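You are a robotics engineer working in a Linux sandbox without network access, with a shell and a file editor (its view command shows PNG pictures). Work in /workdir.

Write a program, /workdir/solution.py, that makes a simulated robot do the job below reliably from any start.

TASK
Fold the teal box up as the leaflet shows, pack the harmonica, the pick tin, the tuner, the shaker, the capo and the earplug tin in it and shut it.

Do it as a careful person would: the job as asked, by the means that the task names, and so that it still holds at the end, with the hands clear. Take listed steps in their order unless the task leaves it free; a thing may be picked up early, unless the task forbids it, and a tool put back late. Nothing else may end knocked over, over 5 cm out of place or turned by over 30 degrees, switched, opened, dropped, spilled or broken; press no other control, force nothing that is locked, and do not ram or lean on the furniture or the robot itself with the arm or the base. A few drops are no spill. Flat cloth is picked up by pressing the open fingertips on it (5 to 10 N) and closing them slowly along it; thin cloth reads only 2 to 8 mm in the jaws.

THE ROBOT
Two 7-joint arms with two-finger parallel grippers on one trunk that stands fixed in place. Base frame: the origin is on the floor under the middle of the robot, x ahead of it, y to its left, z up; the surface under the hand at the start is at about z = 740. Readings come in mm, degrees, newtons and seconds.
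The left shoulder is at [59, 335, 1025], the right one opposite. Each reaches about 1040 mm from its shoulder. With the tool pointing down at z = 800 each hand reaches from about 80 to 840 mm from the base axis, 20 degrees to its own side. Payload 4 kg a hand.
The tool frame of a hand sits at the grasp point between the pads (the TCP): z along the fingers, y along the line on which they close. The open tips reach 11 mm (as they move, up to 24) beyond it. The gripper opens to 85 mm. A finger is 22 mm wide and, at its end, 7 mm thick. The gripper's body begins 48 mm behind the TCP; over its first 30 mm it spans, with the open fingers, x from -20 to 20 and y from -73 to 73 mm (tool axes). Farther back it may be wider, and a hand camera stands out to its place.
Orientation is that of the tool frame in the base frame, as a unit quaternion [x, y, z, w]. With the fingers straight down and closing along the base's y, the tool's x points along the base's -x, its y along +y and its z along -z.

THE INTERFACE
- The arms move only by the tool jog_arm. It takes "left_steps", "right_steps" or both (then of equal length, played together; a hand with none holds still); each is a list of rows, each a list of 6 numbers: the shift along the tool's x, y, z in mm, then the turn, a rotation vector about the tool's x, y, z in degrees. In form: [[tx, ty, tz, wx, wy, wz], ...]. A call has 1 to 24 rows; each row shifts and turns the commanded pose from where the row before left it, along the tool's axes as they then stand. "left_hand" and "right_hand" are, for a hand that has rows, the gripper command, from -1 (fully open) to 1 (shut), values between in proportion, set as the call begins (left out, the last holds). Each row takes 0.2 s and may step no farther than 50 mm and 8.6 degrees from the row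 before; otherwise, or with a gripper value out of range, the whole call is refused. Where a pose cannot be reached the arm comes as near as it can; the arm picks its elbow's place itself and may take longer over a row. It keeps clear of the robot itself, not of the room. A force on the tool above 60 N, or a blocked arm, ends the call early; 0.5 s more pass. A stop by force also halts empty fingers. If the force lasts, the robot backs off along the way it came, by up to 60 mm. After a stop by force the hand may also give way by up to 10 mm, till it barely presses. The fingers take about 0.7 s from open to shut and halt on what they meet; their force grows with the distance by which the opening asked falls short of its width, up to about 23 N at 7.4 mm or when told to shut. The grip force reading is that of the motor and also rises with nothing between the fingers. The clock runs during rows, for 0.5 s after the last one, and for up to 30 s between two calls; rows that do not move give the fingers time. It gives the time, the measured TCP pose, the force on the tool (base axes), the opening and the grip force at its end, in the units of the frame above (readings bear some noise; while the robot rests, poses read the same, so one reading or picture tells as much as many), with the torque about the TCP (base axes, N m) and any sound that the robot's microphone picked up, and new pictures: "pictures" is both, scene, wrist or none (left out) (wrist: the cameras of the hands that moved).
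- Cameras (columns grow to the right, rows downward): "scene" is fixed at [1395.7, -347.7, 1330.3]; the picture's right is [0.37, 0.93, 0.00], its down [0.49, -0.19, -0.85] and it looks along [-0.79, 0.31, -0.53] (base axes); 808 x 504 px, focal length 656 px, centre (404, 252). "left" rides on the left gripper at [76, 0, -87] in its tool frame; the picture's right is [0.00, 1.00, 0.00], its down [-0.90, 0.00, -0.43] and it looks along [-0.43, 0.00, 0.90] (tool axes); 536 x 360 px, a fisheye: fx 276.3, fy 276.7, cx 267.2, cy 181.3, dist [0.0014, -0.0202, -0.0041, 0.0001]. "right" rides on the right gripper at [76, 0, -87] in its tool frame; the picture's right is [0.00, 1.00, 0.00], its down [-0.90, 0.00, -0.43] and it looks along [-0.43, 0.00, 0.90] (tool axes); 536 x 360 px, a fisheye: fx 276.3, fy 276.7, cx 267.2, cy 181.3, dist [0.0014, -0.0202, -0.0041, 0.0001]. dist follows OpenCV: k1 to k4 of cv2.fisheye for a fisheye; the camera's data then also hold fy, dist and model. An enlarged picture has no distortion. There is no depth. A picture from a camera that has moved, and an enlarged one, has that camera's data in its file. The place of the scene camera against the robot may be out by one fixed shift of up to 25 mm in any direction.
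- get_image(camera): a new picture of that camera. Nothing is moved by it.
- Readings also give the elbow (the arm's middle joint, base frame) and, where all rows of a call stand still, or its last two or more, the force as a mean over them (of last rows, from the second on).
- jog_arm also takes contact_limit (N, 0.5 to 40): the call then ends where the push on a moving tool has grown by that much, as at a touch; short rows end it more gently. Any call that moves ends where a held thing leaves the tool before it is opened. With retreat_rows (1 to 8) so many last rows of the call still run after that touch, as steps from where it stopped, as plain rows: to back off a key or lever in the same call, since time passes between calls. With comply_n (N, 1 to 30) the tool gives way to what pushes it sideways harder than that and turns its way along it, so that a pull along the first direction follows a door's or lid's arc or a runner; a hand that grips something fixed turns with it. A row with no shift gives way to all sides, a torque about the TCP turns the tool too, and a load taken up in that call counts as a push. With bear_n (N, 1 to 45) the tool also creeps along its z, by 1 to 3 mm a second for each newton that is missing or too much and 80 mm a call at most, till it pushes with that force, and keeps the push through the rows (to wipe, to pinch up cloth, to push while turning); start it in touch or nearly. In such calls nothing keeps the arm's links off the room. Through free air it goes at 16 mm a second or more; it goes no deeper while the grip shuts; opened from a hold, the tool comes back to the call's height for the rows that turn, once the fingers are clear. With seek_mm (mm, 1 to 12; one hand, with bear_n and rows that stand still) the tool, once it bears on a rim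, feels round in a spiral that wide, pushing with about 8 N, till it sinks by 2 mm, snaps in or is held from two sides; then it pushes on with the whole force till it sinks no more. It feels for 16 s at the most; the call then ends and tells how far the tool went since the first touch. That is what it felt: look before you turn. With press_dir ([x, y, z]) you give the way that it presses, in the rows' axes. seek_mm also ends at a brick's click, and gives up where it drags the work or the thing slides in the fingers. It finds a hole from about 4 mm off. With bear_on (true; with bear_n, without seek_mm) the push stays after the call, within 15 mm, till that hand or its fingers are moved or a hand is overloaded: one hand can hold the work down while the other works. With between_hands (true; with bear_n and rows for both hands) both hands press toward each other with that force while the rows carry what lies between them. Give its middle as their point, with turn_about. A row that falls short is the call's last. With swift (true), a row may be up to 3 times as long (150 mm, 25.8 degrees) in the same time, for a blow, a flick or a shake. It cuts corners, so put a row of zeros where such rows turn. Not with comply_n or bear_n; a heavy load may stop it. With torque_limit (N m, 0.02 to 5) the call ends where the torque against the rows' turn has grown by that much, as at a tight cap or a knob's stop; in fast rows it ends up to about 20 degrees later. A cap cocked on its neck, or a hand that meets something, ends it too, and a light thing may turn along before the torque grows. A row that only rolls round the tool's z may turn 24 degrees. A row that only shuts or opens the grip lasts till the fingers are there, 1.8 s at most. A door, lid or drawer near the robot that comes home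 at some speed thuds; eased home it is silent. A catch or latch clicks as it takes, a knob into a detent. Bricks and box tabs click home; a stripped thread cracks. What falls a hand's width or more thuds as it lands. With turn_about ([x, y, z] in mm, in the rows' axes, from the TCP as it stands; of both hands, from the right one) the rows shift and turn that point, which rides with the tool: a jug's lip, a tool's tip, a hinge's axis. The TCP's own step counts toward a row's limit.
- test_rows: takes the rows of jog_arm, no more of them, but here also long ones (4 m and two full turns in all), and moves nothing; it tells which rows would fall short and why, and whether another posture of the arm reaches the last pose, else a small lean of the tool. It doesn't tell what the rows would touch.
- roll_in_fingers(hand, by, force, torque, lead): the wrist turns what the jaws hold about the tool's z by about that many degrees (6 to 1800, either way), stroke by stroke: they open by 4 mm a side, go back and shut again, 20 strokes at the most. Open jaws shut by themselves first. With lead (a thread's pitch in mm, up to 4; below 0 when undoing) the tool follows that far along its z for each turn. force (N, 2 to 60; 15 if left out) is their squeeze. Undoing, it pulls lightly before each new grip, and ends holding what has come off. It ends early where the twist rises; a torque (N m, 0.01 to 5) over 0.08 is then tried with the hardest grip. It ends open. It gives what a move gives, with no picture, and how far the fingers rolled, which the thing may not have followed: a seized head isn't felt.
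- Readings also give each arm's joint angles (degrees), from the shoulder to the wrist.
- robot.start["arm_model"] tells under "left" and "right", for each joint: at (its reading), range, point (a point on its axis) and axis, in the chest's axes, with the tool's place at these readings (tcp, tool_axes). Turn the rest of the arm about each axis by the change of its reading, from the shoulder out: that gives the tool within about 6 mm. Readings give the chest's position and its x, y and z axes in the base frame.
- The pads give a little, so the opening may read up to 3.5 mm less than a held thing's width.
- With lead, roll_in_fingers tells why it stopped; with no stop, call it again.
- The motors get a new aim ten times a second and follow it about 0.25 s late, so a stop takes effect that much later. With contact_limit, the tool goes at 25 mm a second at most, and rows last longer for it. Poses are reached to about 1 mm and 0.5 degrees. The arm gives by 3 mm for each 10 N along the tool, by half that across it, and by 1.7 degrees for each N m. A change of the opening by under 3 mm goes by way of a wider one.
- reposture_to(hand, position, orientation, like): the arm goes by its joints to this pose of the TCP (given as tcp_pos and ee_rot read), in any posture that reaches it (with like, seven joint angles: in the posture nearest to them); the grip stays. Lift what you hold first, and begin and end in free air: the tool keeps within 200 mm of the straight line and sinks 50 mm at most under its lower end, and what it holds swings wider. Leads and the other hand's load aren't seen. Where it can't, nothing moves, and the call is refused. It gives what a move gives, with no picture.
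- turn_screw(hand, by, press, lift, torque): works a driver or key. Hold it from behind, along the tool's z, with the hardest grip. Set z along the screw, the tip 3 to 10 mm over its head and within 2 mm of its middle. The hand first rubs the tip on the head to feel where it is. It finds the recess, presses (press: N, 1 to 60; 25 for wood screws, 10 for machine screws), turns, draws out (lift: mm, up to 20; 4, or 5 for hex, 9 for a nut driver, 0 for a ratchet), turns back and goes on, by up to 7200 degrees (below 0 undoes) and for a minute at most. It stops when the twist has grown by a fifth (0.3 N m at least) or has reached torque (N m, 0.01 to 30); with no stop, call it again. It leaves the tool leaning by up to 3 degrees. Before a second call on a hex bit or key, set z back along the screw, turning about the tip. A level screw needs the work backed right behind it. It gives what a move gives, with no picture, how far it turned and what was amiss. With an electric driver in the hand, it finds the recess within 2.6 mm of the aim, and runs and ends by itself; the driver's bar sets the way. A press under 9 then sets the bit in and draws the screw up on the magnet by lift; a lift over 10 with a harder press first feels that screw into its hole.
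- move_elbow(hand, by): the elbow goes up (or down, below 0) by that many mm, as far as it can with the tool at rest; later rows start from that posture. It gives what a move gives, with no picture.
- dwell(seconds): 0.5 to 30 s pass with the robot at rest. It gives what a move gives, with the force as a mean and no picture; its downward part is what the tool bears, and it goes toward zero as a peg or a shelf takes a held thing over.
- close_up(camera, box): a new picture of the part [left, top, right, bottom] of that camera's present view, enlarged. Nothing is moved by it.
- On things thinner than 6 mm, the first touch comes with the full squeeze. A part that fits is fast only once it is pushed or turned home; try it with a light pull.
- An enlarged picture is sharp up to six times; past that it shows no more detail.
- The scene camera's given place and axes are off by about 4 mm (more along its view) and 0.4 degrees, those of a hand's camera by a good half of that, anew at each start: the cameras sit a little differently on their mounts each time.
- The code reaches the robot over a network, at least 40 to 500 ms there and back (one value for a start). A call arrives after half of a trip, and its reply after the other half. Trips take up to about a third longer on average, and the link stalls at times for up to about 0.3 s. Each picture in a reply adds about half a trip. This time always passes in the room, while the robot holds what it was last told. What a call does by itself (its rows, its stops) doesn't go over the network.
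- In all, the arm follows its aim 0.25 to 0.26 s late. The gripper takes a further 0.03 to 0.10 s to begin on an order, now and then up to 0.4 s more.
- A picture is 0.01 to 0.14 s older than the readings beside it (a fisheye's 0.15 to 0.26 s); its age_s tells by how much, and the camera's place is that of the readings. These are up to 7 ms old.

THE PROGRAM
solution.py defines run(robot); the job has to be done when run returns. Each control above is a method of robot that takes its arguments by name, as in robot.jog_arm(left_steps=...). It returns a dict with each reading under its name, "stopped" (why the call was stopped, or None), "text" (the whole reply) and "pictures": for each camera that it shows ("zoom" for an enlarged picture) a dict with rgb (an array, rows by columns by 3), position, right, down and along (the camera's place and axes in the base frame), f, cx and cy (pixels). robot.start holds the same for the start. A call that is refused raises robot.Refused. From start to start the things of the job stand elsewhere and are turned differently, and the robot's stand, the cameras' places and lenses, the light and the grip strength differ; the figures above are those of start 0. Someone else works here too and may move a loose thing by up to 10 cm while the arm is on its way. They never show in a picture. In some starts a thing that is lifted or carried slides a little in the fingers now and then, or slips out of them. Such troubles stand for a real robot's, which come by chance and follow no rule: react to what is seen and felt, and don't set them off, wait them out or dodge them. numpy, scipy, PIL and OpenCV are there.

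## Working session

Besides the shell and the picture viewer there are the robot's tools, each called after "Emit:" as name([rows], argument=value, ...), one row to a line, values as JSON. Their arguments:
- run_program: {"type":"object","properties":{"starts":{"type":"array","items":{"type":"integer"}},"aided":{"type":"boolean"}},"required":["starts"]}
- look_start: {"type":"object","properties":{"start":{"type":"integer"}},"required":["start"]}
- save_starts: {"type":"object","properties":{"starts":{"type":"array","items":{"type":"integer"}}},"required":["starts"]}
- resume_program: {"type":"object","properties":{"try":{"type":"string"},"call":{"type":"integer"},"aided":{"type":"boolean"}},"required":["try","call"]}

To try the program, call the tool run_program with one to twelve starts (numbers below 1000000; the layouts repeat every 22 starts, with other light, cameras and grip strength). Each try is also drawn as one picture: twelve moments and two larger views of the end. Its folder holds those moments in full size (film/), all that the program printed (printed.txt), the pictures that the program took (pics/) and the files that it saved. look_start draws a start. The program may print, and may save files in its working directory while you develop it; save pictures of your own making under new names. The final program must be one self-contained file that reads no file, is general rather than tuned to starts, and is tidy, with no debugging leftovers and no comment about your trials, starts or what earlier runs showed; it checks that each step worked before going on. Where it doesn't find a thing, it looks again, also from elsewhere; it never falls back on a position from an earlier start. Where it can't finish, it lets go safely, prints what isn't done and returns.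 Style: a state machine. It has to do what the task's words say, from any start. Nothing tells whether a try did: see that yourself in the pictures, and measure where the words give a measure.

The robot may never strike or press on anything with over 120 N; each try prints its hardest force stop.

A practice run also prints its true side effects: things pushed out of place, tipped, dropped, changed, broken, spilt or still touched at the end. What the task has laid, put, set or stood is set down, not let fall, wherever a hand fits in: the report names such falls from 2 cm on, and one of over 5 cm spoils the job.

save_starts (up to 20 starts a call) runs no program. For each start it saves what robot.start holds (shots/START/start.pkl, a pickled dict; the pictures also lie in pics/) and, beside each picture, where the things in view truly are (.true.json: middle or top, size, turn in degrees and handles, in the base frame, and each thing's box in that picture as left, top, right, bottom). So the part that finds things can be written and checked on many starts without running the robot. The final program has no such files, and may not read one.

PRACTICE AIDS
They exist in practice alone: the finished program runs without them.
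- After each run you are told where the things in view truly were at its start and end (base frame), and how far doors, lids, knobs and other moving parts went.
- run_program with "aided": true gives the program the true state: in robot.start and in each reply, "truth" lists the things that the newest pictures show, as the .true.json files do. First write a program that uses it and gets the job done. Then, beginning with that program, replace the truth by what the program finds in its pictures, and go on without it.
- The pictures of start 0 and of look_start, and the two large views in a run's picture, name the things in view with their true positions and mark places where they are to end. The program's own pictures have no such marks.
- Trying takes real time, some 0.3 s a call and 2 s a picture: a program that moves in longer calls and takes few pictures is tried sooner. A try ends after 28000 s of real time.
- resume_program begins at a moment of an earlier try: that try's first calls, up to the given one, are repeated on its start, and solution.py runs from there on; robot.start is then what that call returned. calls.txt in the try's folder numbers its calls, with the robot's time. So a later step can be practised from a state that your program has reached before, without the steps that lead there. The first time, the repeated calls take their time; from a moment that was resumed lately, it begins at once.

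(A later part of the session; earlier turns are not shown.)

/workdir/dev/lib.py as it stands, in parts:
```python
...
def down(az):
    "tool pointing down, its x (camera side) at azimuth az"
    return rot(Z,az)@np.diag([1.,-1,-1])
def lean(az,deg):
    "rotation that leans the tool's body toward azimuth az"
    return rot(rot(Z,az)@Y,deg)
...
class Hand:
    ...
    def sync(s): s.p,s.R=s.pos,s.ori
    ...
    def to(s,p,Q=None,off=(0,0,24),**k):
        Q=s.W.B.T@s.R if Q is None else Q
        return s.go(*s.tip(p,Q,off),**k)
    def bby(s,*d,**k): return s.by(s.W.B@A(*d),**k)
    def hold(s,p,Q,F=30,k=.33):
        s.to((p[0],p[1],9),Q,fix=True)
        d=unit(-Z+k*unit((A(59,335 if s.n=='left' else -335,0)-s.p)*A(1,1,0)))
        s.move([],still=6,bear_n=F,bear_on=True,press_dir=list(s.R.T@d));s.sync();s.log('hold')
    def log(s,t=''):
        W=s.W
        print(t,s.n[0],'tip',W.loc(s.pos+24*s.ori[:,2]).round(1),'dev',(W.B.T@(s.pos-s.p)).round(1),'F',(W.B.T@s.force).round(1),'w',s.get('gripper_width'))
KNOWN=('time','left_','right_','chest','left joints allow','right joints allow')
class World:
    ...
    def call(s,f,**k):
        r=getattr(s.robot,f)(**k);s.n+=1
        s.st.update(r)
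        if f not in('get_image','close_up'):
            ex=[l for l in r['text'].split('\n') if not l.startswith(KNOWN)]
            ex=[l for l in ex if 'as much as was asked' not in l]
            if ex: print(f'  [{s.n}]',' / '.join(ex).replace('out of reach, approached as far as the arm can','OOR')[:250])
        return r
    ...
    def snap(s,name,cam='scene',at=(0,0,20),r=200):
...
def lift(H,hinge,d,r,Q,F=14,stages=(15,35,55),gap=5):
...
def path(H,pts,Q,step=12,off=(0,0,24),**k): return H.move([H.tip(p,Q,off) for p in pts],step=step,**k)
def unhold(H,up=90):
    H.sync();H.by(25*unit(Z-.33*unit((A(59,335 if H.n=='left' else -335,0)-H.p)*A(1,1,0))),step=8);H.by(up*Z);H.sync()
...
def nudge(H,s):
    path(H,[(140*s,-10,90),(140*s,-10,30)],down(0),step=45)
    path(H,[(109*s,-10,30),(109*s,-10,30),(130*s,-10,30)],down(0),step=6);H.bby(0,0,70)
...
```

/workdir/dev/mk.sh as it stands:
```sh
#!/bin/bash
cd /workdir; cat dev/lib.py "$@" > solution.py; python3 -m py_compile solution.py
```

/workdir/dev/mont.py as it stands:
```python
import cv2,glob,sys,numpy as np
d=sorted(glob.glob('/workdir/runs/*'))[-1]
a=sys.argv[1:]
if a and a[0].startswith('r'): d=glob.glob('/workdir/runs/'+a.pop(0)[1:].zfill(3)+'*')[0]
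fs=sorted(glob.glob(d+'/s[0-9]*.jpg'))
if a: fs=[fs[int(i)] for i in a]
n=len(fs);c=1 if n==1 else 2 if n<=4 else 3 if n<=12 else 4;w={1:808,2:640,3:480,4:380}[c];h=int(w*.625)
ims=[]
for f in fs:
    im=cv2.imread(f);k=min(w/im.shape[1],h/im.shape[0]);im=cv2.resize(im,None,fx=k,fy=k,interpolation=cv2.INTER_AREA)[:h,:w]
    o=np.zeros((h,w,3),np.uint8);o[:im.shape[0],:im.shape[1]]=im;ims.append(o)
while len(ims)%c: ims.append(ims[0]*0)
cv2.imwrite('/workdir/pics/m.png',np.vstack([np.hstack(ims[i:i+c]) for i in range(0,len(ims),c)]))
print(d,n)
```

View /workdir/pics/m.png

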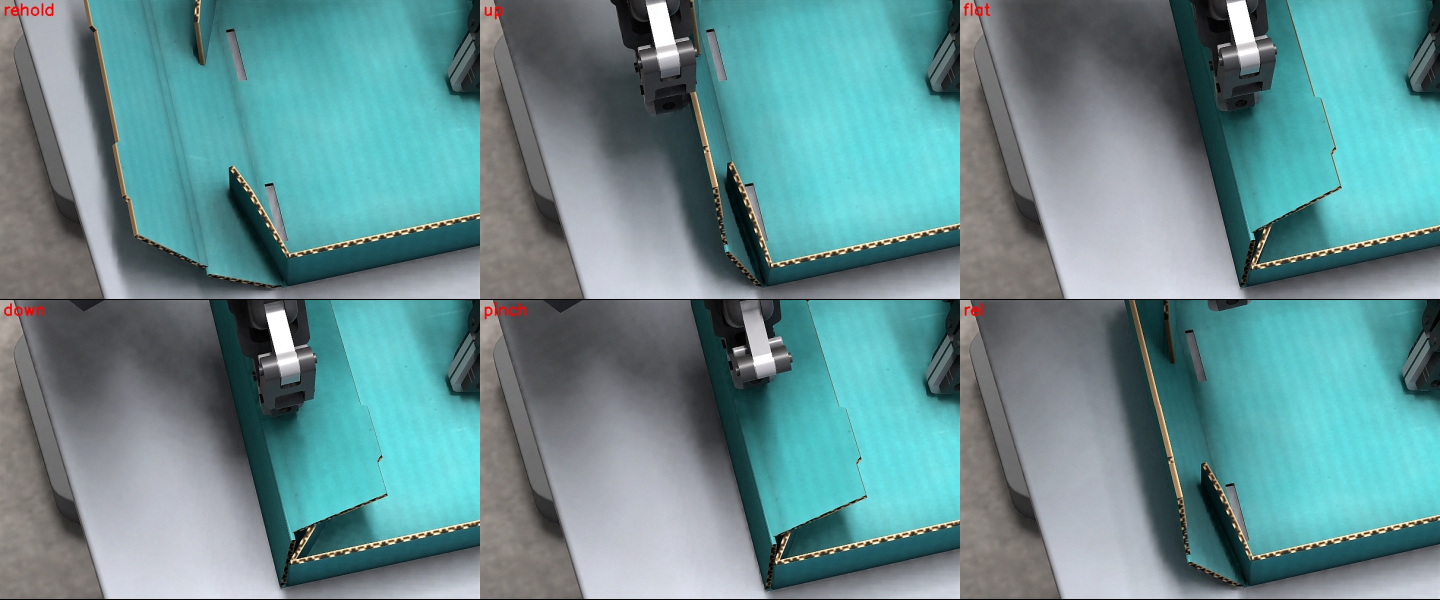

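```bash
cd /workdir
cat > dev/e7.py <<'E'
def run(robot):
    W=World(robot);L,R=W.L,W.R
    sn=lambda n:W.snap(n,at=(0,-100,20),r=120)
    unhold(L,40);QH=lean(90,20)@down(90);L.to((0,55,40),QH);L.hold((0,55),QH,35)
    nudge(R,-1);R.to((0,-100,100));nudge(R,1)
    Q=down(-90)
    R.to((80,-180,90),down(-45))
    lift(R,(0,-120),(0,-1),49,Q,F=16);sn('lift')
    R.bby(0,-38,8,step=10);R.sync();sn('rel')
    path(R,[(0,-185,8),(0,-150,10),(0,-128,28),(0,-105,30)],Q,step=8);R.log();sn('135')
    path(R,[(0,-96,20),(0,-96,9)],Q,step=4,still=10);R.log();sn('flat');W.call('dwell',seconds=4)
    path(R,[(0,-100,25),(0,-125,35),(0,-155,35)],Q,step=8);sn('rel')
    lift(R,(0,-71.5),(0,-1),50,Q,F=16,gap=9);sn('lift')
    R.bby(0,-38,8,step=10);R.sync();sn('rel')
    path(R,[(0,-140,8),(0,-100,10),(0,-95,25)],Q,step=8);R.log();sn('60')
    path(R,[(0,-85,30)],Q,step=3,still=2);R.log();sn('88')
E
python3 - <<'E'
s=open('/workdir/dev/lib.py').read()
s=s.replace("KNOWN=('time',","KNOWN=('time','stops so far',")
open('/workdir/dev/lib.py','w').write(s)
E
dev/mk.sh dev/e7.py
```

```text
(no output)
```

Emit:
resume_program(try="015_start19", call=75, aided=true)

```text
start 19: the program ran to its end; ended at 222 s after 48 calls; force stops 0; side effects: fan box is still touched; fan box front is still touched; picture: runs/017_start19/film.png
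truly, at the start (base frame, mm): teal box middle [569.0, -30.0, 741.0], turned -14.0 degrees; harmonica middle [315.0, -121.0, 750.0], turned -10.0 degrees; teal box inside top [569.0, -28.0, 743.0], turned -14.0 degrees; pick tin middle [335.0, 191.0, 748.0], turned 82.0 degrees; tuner middle [329.0, 73.0, 751.0], turned -8.0 degrees; shaker middle [753.0, -117.0, 750.0], turned 168.0 degrees; capo middle [846.0, -171.0, 749.0], turned -92.0 degrees; earplug tin middle [778.0, -187.0, 749.0], turned 123.0 degrees; teal box left lid wing middle [507.0, 179.0, 741.0], turned to 0.0 degrees (shut 90.0, open 0.0); leaflet middle [565.0, 384.0, 873.0], turned 0.0 degrees; teal box inner wall middle [533.0, -174.0, 741.0], turned to 0.0 degrees (shut 90.0, open 0.0); teal box wall top middle [540.0, -148.0, 741.0], turned to -0.0 degrees (shut 90.0, open 0.0); teal box left back ear middle [475.0, 91.0, 741.0], turned to 0.0 degrees (shut 90.0, open 0.0); teal box lid middle [613.0, 150.0, 741.0], turned to -0.0 degrees (shut 90.0, open 0.0); teal box front wall middle [546.0, -122.0, 741.0], turned to -0.0 degrees (shut 90.0, open 0.0); teal box lid flap middle [634.0, 233.0, 741.0], turned to 0.0 degrees (shut 90.0, open 0.0)
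truly, at the end (base frame, mm): teal box middle [544.0, -52.0, 747.0], turned -5.0 degrees; harmonica middle [315.0, -121.0, 750.0], turned -10.0 degrees; teal box inside top [544.0, -50.0, 748.0], turned -5.0 degrees; pick tin middle [335.0, 191.0, 748.0], turned 82.0 degrees; tuner middle [329.0, 73.0, 751.0], turned -8.0 degrees; shaker middle [753.0, -117.0, 750.0], turned 168.0 degrees; capo middle [846.0, -171.0, 749.0], turned -92.0 degrees; earplug tin middle [778.0, -187.0, 749.0], turned 123.0 degrees; teal box wall top middle [537.0, -125.0, 802.0], turned to 48.8 degrees (shut 90.0, open 0.0); teal box front wall middle [537.0, -125.0, 776.0], turned to 80.6 degrees (shut 90.0, open 0.0); teal box back wall middle [552.0, 42.0, 741.0], turned to 4.7 degrees (shut 90.0, open 0.0); teal box inner wall middle [539.0, -100.0, 810.0], turned to 32.3 degrees (shut 90.0, open 0.0); teal box right front ear middle [614.0, -119.0, 783.0], turned to 101.5 degrees (shut 90.0, open 0.0); teal box left front ear middle [463.0, -105.0, 783.0], turned to 101.7 degrees (shut 90.0, open 0.0); teal box left back ear middle [449.0, 53.0, 762.0], turned to -1.1 degrees (shut 90.0, open 0.0); teal box right back ear middle [656.0, 34.0, 762.0], turned to -1.2 degrees (shut 90.0, open 0.0)
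truly, parts that move: teal box left lid wing turns from 90 (shut) to 0 (open) degrees: 0 at the start, 0 to 0.2 on the way, 0.1 at the end; teal box inner wall turns from 90 (shut) to 0 (open) degrees: 0 at the start, 0 to 69 on the way, 32.3 at the end; teal box wall top turns from 90 (shut) to 0 (open) degrees: -0 at the start, -0 to 107.7 on the way, 48.8 at the end; teal box left back ear turns from 90 (shut) to 0 (open) degrees: 0 at the start, -1.1 to 0 on the way, -1.1 at the end; teal box lid turns from 90 (shut) to 0 (open) degrees: -0 at the start, -0.4 to -0 on the way, -0.3 at the end; teal box front wall turns from 90 (shut) to 0 (open) degrees: -0 at the start, -0.1 to 80.6 on the way, 80.6 at the end; teal box lid flap turns from 90 (shut) to 0 (open) degrees: 0 at the start, 0 to 0 on the way, 0 at the end; teal box back wall turns from 90 (shut) to 0 (open) degrees: 0.4 at the start, 0.2 to 4.7 on the way, 4.7 at the end
hold l tip [-0.9 54.5  5.9] dev [0. 0. 0.] F [-2.1  0.4 35.7] w 0.1
bear r tip [   0.7 -181.    -0.4] dev [0.4 5.2 0.3] F [  0.1 -16.8   2.5] w 0.0
lifted r tip [   1.4 -148.5   39. ] dev [ 1.  16.3 -0.4] F [ 0.6 -4.6  3.1] w 0.0
#24 lift [543.0, -53.0, 741.0] -5.0 0 {'iw': 54.8, 'wt': 17.1, 'lbe': -1.1, 'rfe': 71.2, 'rbe': -1.2, 'lfe': 65.8}
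#26 rel [543.0, -54.0, 741.0] -5.0 0 {'iw': 24.9, 'wt': 5.3, 'lbe': -1.1, 'rbe': -1.2, 'ls': 78.7, 'rs': 78.8}
 r tip [   1.2 -108.3   30.3] dev [ 1.1 -3.1  0.3] F [ 0.6 -4.4  2.4] w 0.0
#28 135 [543.0, -53.0, 741.0] -5.0 0 {'iw': 68.2, 'wt': 70.7, 'fw': 6.8, 'rfe': 80.8, 'lfe': 80.8, 'lbe': -1.1, 'rbe': -1.2}
 r tip [  2.  -95.6  11.2] dev [1.9 0.4 2.2] F [ 0.8 -0.3  3.9] w 0.0
#30 flat [543.0, -53.0, 741.0] -5.0 0 {'iw': 69.0, 'wt': 107.4, 'rfe': 92.0, 'lfe': 92.0, 'lbe': -1.1, 'rbe': -1.2}
#33 rel [543.0, -53.0, 741.0] -5.0 0 {'iw': 37.8, 'wt': 62.4, 'lbe': -1.1, 'rbe': -1.2, 'rfe': 71.3, 'lfe': 70.9}
bear r tip [  -1.  -131.8    1.4] dev [ 0.1 10.5  0.9] F [ -2.4 -12.2   4.1] w 0.0
lifted r tip [   0.4 -102.3   42.9] dev [ 1.4 18.6  1.4] F [ -1.2 -10.    9.5] w 0.0
#42 lift [544.0, -52.0, 741.0] -5.0 0 {'wt': 55.5, 'iw': 34.1, 'fw': 65.2, 'rfe': 83.9, 'lfe': 84.1, 'lbe': -1.1, 'rbe': -1.2}
#44 rel [544.0, -52.0, 741.0] -5.0 0 {'iw': 34.1, 'wt': 55.5, 'fw': 29.9, 'lfe': 70.9, 'rfe': 71.3, 'lbe': -1.1, 'rbe': -1.2}
 r tip [  1.6 -97.3  23.8] dev [ 1.5 -2.3 -1.2] F [ 1.8 -3.9 -0.3] w 0.0
#46 60 [544.0, -52.0, 746.0] -5.0 4 {'wt': 52.1, 'fw': 69.5, 'bw': 4.1, 'iw': 33.2, 'rfe': 89.1, 'lfe': 89.2, 'lbe': -1.1, 'rbe': -1.2}
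 r tip [  1.7 -88.   27.9] dev [ 1.6 -2.9 -2.1] F [ 0.1 -3.3 -2.5] w 0.0
#48 88 [544.0, -52.0, 747.0] -5.0 5 {'wt': 48.8, 'fw': 80.6, 'bw': 4.7, 'iw': 32.3, 'rfe': 101.5, 'lfe': 101.7, 'lbe': -1.1, 'rbe': -1.2}
```

```bash
cd /workdir; python3 dev/mont.py 2 3 4 5 7 8
```

```text
/workdir/runs/017_start19 6
```

View /workdir/pics/m.png

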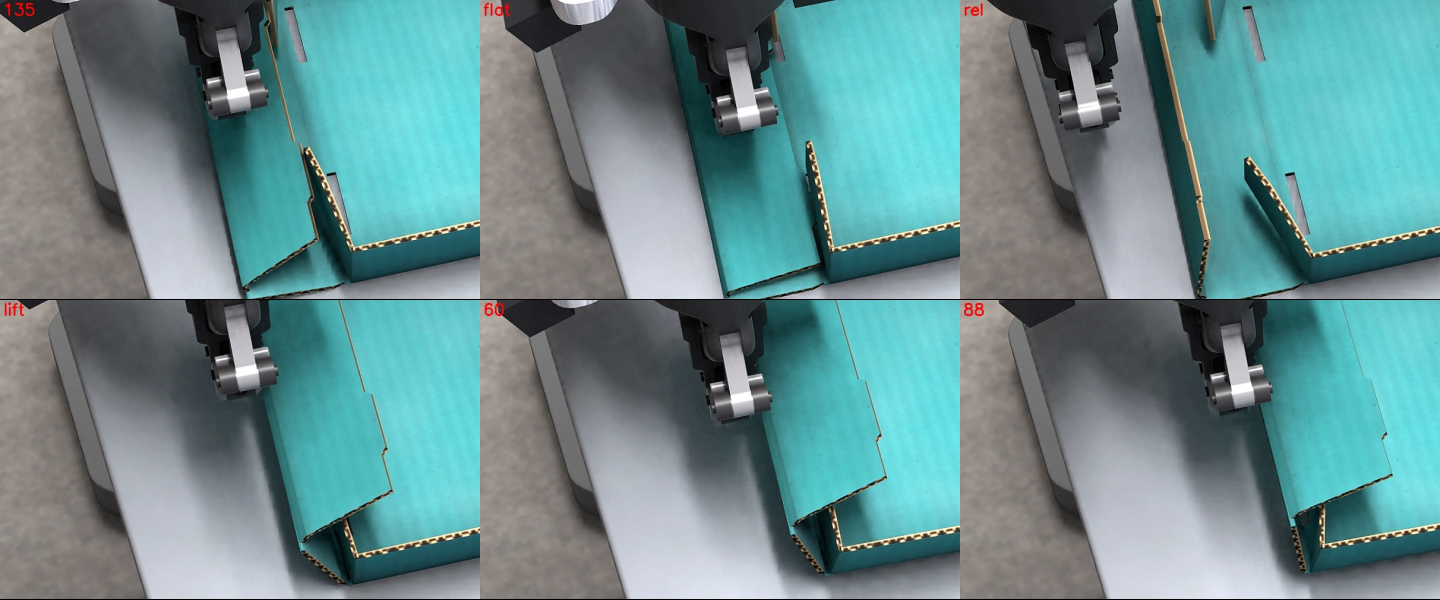

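```bash
cd /workdir && ls && ls runs | tail -5 && cat dev/lib.py
```

```text
__pycache__
dev
pics
runs
shots
solution.py
start0
013_start19
014_start19
015_start19
016_start19
017_start19
import numpy as np, cv2, pickle, time
from scipy.spatial.transform import Rotation as Rot
A=lambda *a: np.array(a,float)
def unit(v): v=np.asarray(v,float); return v/np.linalg.norm(v)
def rot(axis,deg): return Rot.from_rotvec(unit(axis)*np.radians(deg)).as_matrix()
X,Y,Z=np.eye(3)
def down(az):
    "tool pointing down, its x (camera side) at azimuth az"
    return rot(Z,az)@np.diag([1.,-1,-1])
def lean(az,deg):
    "rotation that leans the tool's body toward azimuth az"
    return rot(rot(Z,az)@Y,deg)
def rv(R): return Rot.from_matrix(R).as_rotvec(degrees=True)
def project(p,P):
    d=np.asarray(P,float)-p['position']
    x,y,z=d@p['right'],d@p['down'],d@p['along']
    if p.get('model')=='fisheye':
        r=np.hypot(x,y)+1e-9;t=np.arctan2(r,z);k=p['dist'];t2=t*t
        td=t*(1+t2*(k[0]+t2*(k[1]+t2*(k[2]+t2*k[3]))))
        return np.stack([p['cx']+p['f']*td*x/r,p['cy']+p['fy']*td*y/r],-1)
    return np.stack([p['cx']+p['f']*x/z,p['cy']+p.get('fy',p['f'])*y/z],-1)
MODEL={'left': {'at': [-8.81, 31.95, -44.07, 83.7, 22.61, 73.41, 142.65], 'range': [[-175.0, 175.0], [-126.0, 126.0], [-175.0, 175.0], [2.0, 145.0], [-175.0, 175.0], [-117.0, 117.0], [-175.0, 175.0]], 'point': [[60.0, 330.0, -128.4], [59.2, 335.3, 0.0], [168.2, 358.7, 178.5], [275.2, 370.6, 359.4], [431.0, 244.3, 302.4], [511.7, 182.6, 272.2], [511.7, 182.4, 104.8]], 'axis': [[0.0, 0.0, -1.0], [-0.1531, 0.9882, 0.0], [0.5229, 0.081, 0.8485], [0.4732, 0.8004, -0.3681], [0.7621, -0.5815, -0.2847], [0.6068, 0.7949, 0.0005], [0.001, -0.0001, -1.0]], 'slides': [False, False, False, False, False, False, False], 'tcp': [511.9, 182.4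, -37.3], 'tool_axes': [[-1.0, 0.0002, -0.001], [0.0002, 1.0, -0.0001], [0.001, -0.0001, -1.0]]}, 'right': {'at': [-28.7, 22.42, -71.01, 88.0, 21.24, 84.7, 137.07], 'range': [[-175.0, 175.0], [-126.0, 126.0], [-175.0, 175.0], [2.0, 145.0], [-175.0, 175.0], [-117.0, 117.0], [-175.0, 175.0]], 'point': [[60.0, -330.0, -128.4], [57.4, -334.7, 0.0], [124.7, -378.8, 194.5], [191.2, -412.9, 391.3], [339.3, -267.0, 374.4], [416.4, -195.1, 364.7], [416.4, -194.9, 197.3]], 'axis': [[0.0, 0.0, 1.0], [0.4803, 0.8771, 0.0], [-0.3345, 0.1832, -0.9244], [-0.6104, 0.7052, 0.3606], [-0.7292, -0.6781, 0.0918], [-0.681, 0.7323, -0.0001], [-0.0005, -0.0003, 1.0]], 'slides': [False, False, False, False, False, False, False], 'tcp': [416.5, -194.9, 55.2], 'tool_axes': [[-1.0, 0.0002, -0.0005], [0.0002, 1.0, 0.0003], [0.0005, 0.0003, -1.0]]}}
class Kin:
    def __init__(s,m,chest):
        s.at=np.array(m['at']);s.ax=np.array([unit(a) for a in m['axis']]);s.pt=np.array(m['point'])+chest
        s.lo,s.hi=np.array(m['range']).T;s.p=np.array(m['tcp'])+chest;s.R=Rot.from_matrix(np.array(m['tool_axes']).T).as_matrix()
    def fk(s,q):
        Rs=Rot.from_rotvec(s.ax*np.radians(q-s.at)[:,None]).as_matrix()
        R=np.eye(3);t=np.zeros(3);ax=[];pt=[]
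        for i in range(7):
            ax.append(R@s.ax[i]);pt.append(R@s.pt[i]+t)
            t=t+R@(s.pt[i]-Rs[i]@s.pt[i]);R=R@Rs[i]
        return R@s.p+t,R@s.R,np.array(ax),np.array(pt)
    def ik(s,p,R,q,n=60):
        q=np.array(q,float)
        for i in range(n):
            p0,R0,ax,pt=s.fk(q)
            e=np.r_[(p-p0)/300,np.radians(rv(R@R0.T))]
            J=np.vstack([np.cross(ax,p0-pt).T/300,ax.T])
            Ji=J.T@np.linalg.inv(J@J.T+1e-3*np.eye(6))
            g=-np.radians(q)*A(0,0,.3,0,.1,0,0)*(i<n-15)
            d=Ji@e+g-Ji@(J@g)
            d*=min(1,.4/(np.abs(d).max()+1e-9))
            q=q+np.degrees(d);q[6]=(q[6]+180)%360-180;q[:6]=np.clip(q[:6],s.lo[:6],s.hi[:6])
        return q,np.linalg.norm(e)*300
class Hand:
    def __init__(s,W,name):
        s.W=W;s.n=name;s.sync()
        s.kin=Kin(MODEL[name],A(0,0,1025))
    def get(s,k): return np.array(s.W.st[s.n+'_'+k])
    pos=property(lambda s:s.get('tcp_pos'))
    ori=property(lambda s:Rot.from_quat(s.get('ee_rot')).as_matrix())
    force=property(lambda s:s.get('contact_force'))
    q=property(lambda s:s.get('joint angles'))
    def sync(s): s.p,s.R=s.pos,s.ori
    def rows(s,poses,step=45,turn=8):
        out=[]
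        for p,R in poses:
            if R is None: R=s.R
            w=rv(s.R.T@R);n=max(1,int(np.ceil(max(np.linalg.norm(p-s.p)/step,np.linalg.norm(w)/turn))))
            d=(p-s.p)/n;dR=Rot.from_rotvec(w/n,degrees=True).as_matrix()
            for i in range(n):
                out.append([float(x) for x in np.r_[s.R.T@d,w/n]]);s.R=s.R@dR
            s.p,s.R=np.array(p,float),R
        return out
    def move(s,poses,step=45,turn=8,width=None,still=0,**k):
        rows=s.rows(poses,step,turn)+[[0]*6]*still
        if width is not None: k[s.n+'_hand']=float(1-width/42.5)
        for i in range(0,len(rows),24):
            st=s.W.call('jog_arm',**{s.n+'_steps':rows[i:i+24]},**k)
            if st['stopped']: s.sync();return st['stopped']
    def go(s,p,R=None,fix=False,**k):
        R=s.R if R is None else R
        r=s.move([(p,R)],**k)
        if fix and not r:
            s.sync();s.move([(p,R)],still=1);s.sync()
        return r
    def by(s,d,**k): return s.go(s.p+d,**k)
    def grip(s,w): return s.move([],still=1,width=w)
    def jump(s,p,R):
        sh=s.kin.pt[0];az=np.degrees(np.arctan2(p[1]-sh[1],p[0]-sh[0]))*s.kin.ax[0][2]
        q,e=s.kin.ik(p,R,[az,40,0,80,0,60,0])
        s.W.call('reposture_to',hand=s.n,position=[float(x) for x in p],orientation=[float(x) for x in Rot.from_matrix(R).as_quat()],like=[float(x) for x in q]);s.sync()
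    def tip(s,p,Q,off=(0,0,24)):
        R=s.W.B@Q; return s.W.pt(A(*p))-R@A(*off),R
    def to(s,p,Q=None,off=(0,0,24),**k):
        Q=s.W.B.T@s.R if Q is None else Q
        return s.go(*s.tip(p,Q,off),**k)
    def bby(s,*d,**k): return s.by(s.W.B@A(*d),**k)
    def hold(s,p,Q,F=30,k=.33):
        s.to((p[0],p[1],9),Q,fix=True)
        d=unit(-Z+k*unit((A(59,335 if s.n=='left' else -335,0)-s.p)*A(1,1,0)))
        s.move([],still=6,bear_n=F,bear_on=True,press_dir=list(s.R.T@d));s.sync();s.log('hold')
    def log(s,t=''):
        W=s.W
        print(t,s.n[0],'tip',W.loc(s.pos+24*s.ori[:,2]).round(1),'dev',(W.B.T@(s.pos-s.p)).round(1),'F',(W.B.T@s.force).round(1),'w',s.get('gripper_width'))
KNOWN=('time','stops so far','left_','right_','chest','left joints allow','right joints allow')
class World:
    def __init__(s,robot):
        np.set_printoptions(suppress=True,linewidth=200,precision=2)
        s.robot=robot;s.st=dict(robot.start);s.n=0;s.truth={};s.k=0
        if 'left_tcp_pos' not in s.st: s.call('dwell',seconds=.5)
        if not s.st.get('truth'): s.call('get_image',camera='scene')
        s.L=Hand(s,'left');s.R=Hand(s,'right');s.upd(s.st)
    def upd(s,r):
        for t in r.get('truth') or []: s.truth[t['name'].replace('teal box ','')]=t
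        if 'teal box' in s.truth:
            b=s.truth['teal box'];s.o=A(*b['centre'][:2],740);s.B=rot(Z,b['yaw'])
    def call(s,f,**k):
        r=getattr(s.robot,f)(**k);s.n+=1
        s.st.update(r)
        if f not in('get_image','close_up'):
            ex=[l for l in r['text'].split('\n') if not l.startswith(KNOWN)]
            ex=[l for l in ex if 'as much as was asked' not in l]
            if ex: print(f'  [{s.n}]',' / '.join(ex).replace('out of reach, approached as far as the arm can','OOR')[:250])
        return r
    def pt(s,*a): return s.o+s.B@(A(*a) if len(a)==3 else a[0])
    def loc(s,p): return s.B.T@(p-s.o)
    def snap(s,name,cam='scene',at=(0,0,20),r=200):
        p=s.robot.start['pictures'].get('scene') if cam=='scene' else None
        if p is None:
            p=s.call('get_image',camera=cam)['pictures'][cam]
            if cam=='scene': s.robot.start['pictures']['scene']=p
        P=s.pt(*at);x,y=project(p,P);h=r*p['f']/np.linalg.norm(P-p['position']);H,Wd=p['rgb'].shape[:2]
        hv=h*.62 if cam=='scene' else h
        res=s.call('close_up',camera=cam,box=[int(max(0,x-h)),int(max(0,y-hv)),int(min(Wd,x+h)),int(min(H,y+hv))])
        z=res['pictures']['zoom'];im=z['rgb'][:,:,::-1]
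        im=cv2.convertScaleAbs(im,alpha=min(2.5,130/im.mean()));cv2.putText(im,name,(5,25),0,.9,(0,0,255),2)
        cv2.imwrite(f's{s.k:02d}_{name}.jpg',im);s.k+=1
        s.upd(res);b=s.truth.get('teal box')
        if b: print(f'#{s.n}',name,b['centre'],b['yaw'],b['tilt'],{''.join(w[0] for w in t['name'].split()[2:]):t['now'] for t in res['truth'] if 'now' in t and abs(t['now'])>.6})
def both(W,pl,pr,n,**k):
    a=W.L.rows([(W.L.p+(pl[0]-W.L.p)*i/n,W.L.R@Rot.from_rotvec(rv(W.L.R.T@pl[1])*i/n,degrees=True).as_matrix()) for i in range(1,n+1)],50,8.5)
    b=W.R.rows([(W.R.p+(pr[0]-W.R.p)*i/n,W.R.R@Rot.from_rotvec(rv(W.R.R.T@pr[1])*i/n,degrees=True).as_matrix()) for i in range(1,n+1)],50,8.5)
    return W.call('jog_arm',left_steps=a,right_steps=b,**k)
def cs(a): return np.cos(np.radians(a)),np.sin(np.radians(a))
def lift(H,hinge,d,r,Q,F=14,stages=(15,35,55),gap=5):
    "friction-lift the edge at hinge+r*d"
    W=H.W;d=A(*d,0);hinge=A(*hinge,0)
    p=hinge+d*(r+11+gap)
    H.to(p+70*Z,Q);H.to(p+4*Z,Q,fix=True)
    H.bby(0,0,-6,step=1,contact_limit=2)
    H.move([(H.p+.3*Z,None)],still=4,bear_n=F,press_dir=list(H.R.T@W.B@-d));H.log('bear')
    a0=0
    for a in stages:
        t=np.radians(np.linspace(a0,a,max(7,int(r*(a-a0)/57/4))));a0=a
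        P=[(H.p+W.B@(r*(np.cos(x)-np.cos(t[0]))*d+r*(np.sin(x)-np.sin(t[0]))*Z),None) for x in t[1:]]
        m=t.mean()
        H.move(P,bear_n=F,press_dir=list(H.R.T@W.B@-(np.cos(m)*d+np.sin(m)*Z)))
    H.log('lifted');H.sync()
def path(H,pts,Q,step=12,off=(0,0,24),**k): return H.move([H.tip(p,Q,off) for p in pts],step=step,**k)
def unhold(H,up=90):
    H.sync();H.by(25*unit(Z-.33*unit((A(59,335 if H.n=='left' else -335,0)-H.p)*A(1,1,0))),step=8);H.by(up*Z);H.sync()
def side(H,s,v=10,cyc=4):
    Q=down(0)
    lift(H,(96.5*s,v),(s,0),47.2,Q)
    H.bby(38*s,0,8,step=10);H.sync();H.log('rel')
    path(H,[(160*s,v,8),(125*s,v-15,10),(105*s,-20,25),(87*s,-20,25)],Q);H.log('over')
    path(H,[(125*s,-20,25),(87*s,-20,25),(87*s,-20,25)]*cyc+[(135*s,-20,25),(135*s,-20,80)],Q,step=20)
def ear(H,s,e,amax=165,L=58):
    "s: side sign, e: -1 front, +1 back"
    P=[]
    def at(a,w=7,r=L-14,gap=0):
        c,n=cs(a);o=11*abs(c)+11*abs(n)*(a>20)*.8+1.5+gap;o=min(o,14+gap)
        return H.tip((s*(97.5-r*n+o*c),e*(68.2+r*c+o*n),w),lean(0,s*8*max(0,1-a/120))@down(0))
    H.go(*at(0,80,gap=28));H.go(*at(0,7,gap=24))
    H.move([at(a) for a in np.linspace(0,amax,15)],step=15,still=2);H.log('ear')
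    return at

def overbend(H,s,cyc=4,w=35):
    Q=down(0)
    path(H,[(145*s,-20,80),(145*s,-20,28)],Q,step=45)
    path(H,[(95*s,-20,28),(70*s,-20,w),(70*s,-20,w),(95*s,-20,30),(120*s,-20,28)]*(cyc-1)+[(95*s,-20,28),(70*s,-20,w),(70*s,-20,w)],Q,step=30);H.log('over');H.W.snap('over')
    path(H,[(95*s,-20,30),(130*s,-20,28),(130*s,-20,80)],Q,step=30)
def overbend(H,s,w=34):
    Q=down(0)
    path(H,[(145*s,-20,80),(145*s,-20,28)],Q,step=45)
    path(H,[(95*s,-20,28),(70*s,-20,w)],Q,step=20,still=18);H.W.call('dwell',seconds=3)
    path(H,[(95*s,-20,32),(130*s,-20,28),(130*s,-20,80)],Q,step=12)
def ear(H,s,e,amax=128,L=58):
    def at(a,w=None,r=L-12,gap=0):
        if w is None: w=np.interp(a,[0,60,amax],[13,11,5.5])
        c,n=cs(a);o=11*abs(c)+11*abs(n)*(a>20)*.8+1.5+gap;o=min(o,14+gap)
        return H.tip((s*(97.5-r*n+o*c),e*(68.2+r*c+o*n),w),lean(0,s*5*max(0,1-a/90))@down(0))
    H.go(*at(0,80,gap=28));H.go(*at(0,gap=24))
    H.move([at(a) for a in np.linspace(0,60,8)],step=15);H.W.snap('e60',at=(s*80,e*70,20),r=90)
    H.move([at(a) for a in np.linspace(70,amax,7)],step=15,still=10);H.log('ear');H.W.snap('emax',at=(s*80,e*70,20),r=90)
    H.move([at(a,5.5) for a in (110,90,70,50)],step=15);H.W.snap('back',at=(s*80,e*70,20),r=90)
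    H.go(*at(45,80));H.W.snap('up',at=(s*80,e*70,20),r=90)
def tipz(g): return float(np.interp(g,[0,20,43,65,85],[24,23.6,21.5,17.3,11]))
def nudge(H,s):
    path(H,[(140*s,-10,90),(140*s,-10,30)],down(0),step=45)
    path(H,[(109*s,-10,30),(109*s,-10,30),(130*s,-10,30)],down(0),step=6);H.bby(0,0,70)
def rollover(H):
    W=H.W;sn=lambda n:W.snap(n,at=(0,-70,20),r=130)
    Q=down(-90);g=36;off=(0,0,tipz(g))
    H.to((0,-185,110),Q,off,width=g)
    H.to((0,-185,62),Q,off)
    path(H,[(0,-130,64),(0,-102,72)],Q,off=off,step=10);H.log('up');sn('up')
    path(H,[(0,-80,72),(0,-62,64),(0,-57,53)],Q,off=off,step=6);H.log('flat');sn('flat')
    path(H,[(0,-60,45),(0,-59,30)],Q,off=off,step=5);H.log('down');sn('down')
    H.bby(0,-4,0);H.grip(22)
    path(H,[(0,-63,18),(0,-68,16)],Q,off=(0,0,24),step=5);H.log('down2');sn('down2')
    H.grip(0);H.log('pinch');sn('pinch')
    H.grip(30);H.bby(0,0,90);sn('rel')
```

```bash
cd /workdir; cat dev/e7.py; cat dev/mk.sh; cat dev/mont.py
```

```text
def run(robot):
    W=World(robot);L,R=W.L,W.R
    sn=lambda n:W.snap(n,at=(0,-100,20),r=120)
    unhold(L,40);QH=lean(90,20)@down(90);L.to((0,55,40),QH);L.hold((0,55),QH,35)
    nudge(R,-1);R.to((0,-100,100));nudge(R,1)
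    Q=down(-90)
    R.to((80,-180,90),down(-45))
    lift(R,(0,-120),(0,-1),49,Q,F=16);sn('lift')
    R.bby(0,-38,8,step=10);R.sync();sn('rel')
    path(R,[(0,-185,8),(0,-150,10),(0,-128,28),(0,-105,30)],Q,step=8);R.log();sn('135')
    path(R,[(0,-96,20),(0,-96,9)],Q,step=4,still=10);R.log();sn('flat');W.call('dwell',seconds=4)
    path(R,[(0,-100,25),(0,-125,35),(0,-155,35)],Q,step=8);sn('rel')
    lift(R,(0,-71.5),(0,-1),50,Q,F=16,gap=9);sn('lift')
    R.bby(0,-38,8,step=10);R.sync();sn('rel')
    path(R,[(0,-140,8),(0,-100,10),(0,-95,25)],Q,step=8);R.log();sn('60')
    path(R,[(0,-85,30)],Q,step=3,still=2);R.log();sn('88')
#!/bin/bash
cd /workdir; cat dev/lib.py "$@" > solution.py; python3 -m py_compile solution.py
import cv2,glob,sys,numpy as np
d=sorted(glob.glob('/workdir/runs/*'))[-1]
a=sys.argv[1:]
if a and a[0].startswith('r'): d=glob.glob('/workdir/runs/'+a.pop(0)[1:].zfill(3)+'*')[0]
fs=sorted(glob.glob(d+'/s[0-9]*.jpg'))
if a: fs=[fs[int(i)] for i in a]
n=len(fs);c=1 if n==1 else 2 if n<=4 else 3 if n<=12 else 4;w={1:808,2:640,3:480,4:380}[c];h=int(w*.625)
ims=[]
for f in fs:
    im=cv2.imread(f);k=min(w/im.shape[1],h/im.shape[0]);im=cv2.resize(im,None,fx=k,fy=k,interpolation=cv2.INTER_AREA)[:h,:w]
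    o=np.zeros((h,w,3),np.uint8);o[:im.shape[0],:im.shape[1]]=im;ims.append(o)
while len(ims)%c: ims.append(ims[0]*0)
cv2.imwrite('/workdir/pics/m.png',np.vstack([np.hstack(ims[i:i+c]) for i in range(0,len(ims),c)]))
print(d,n)
```

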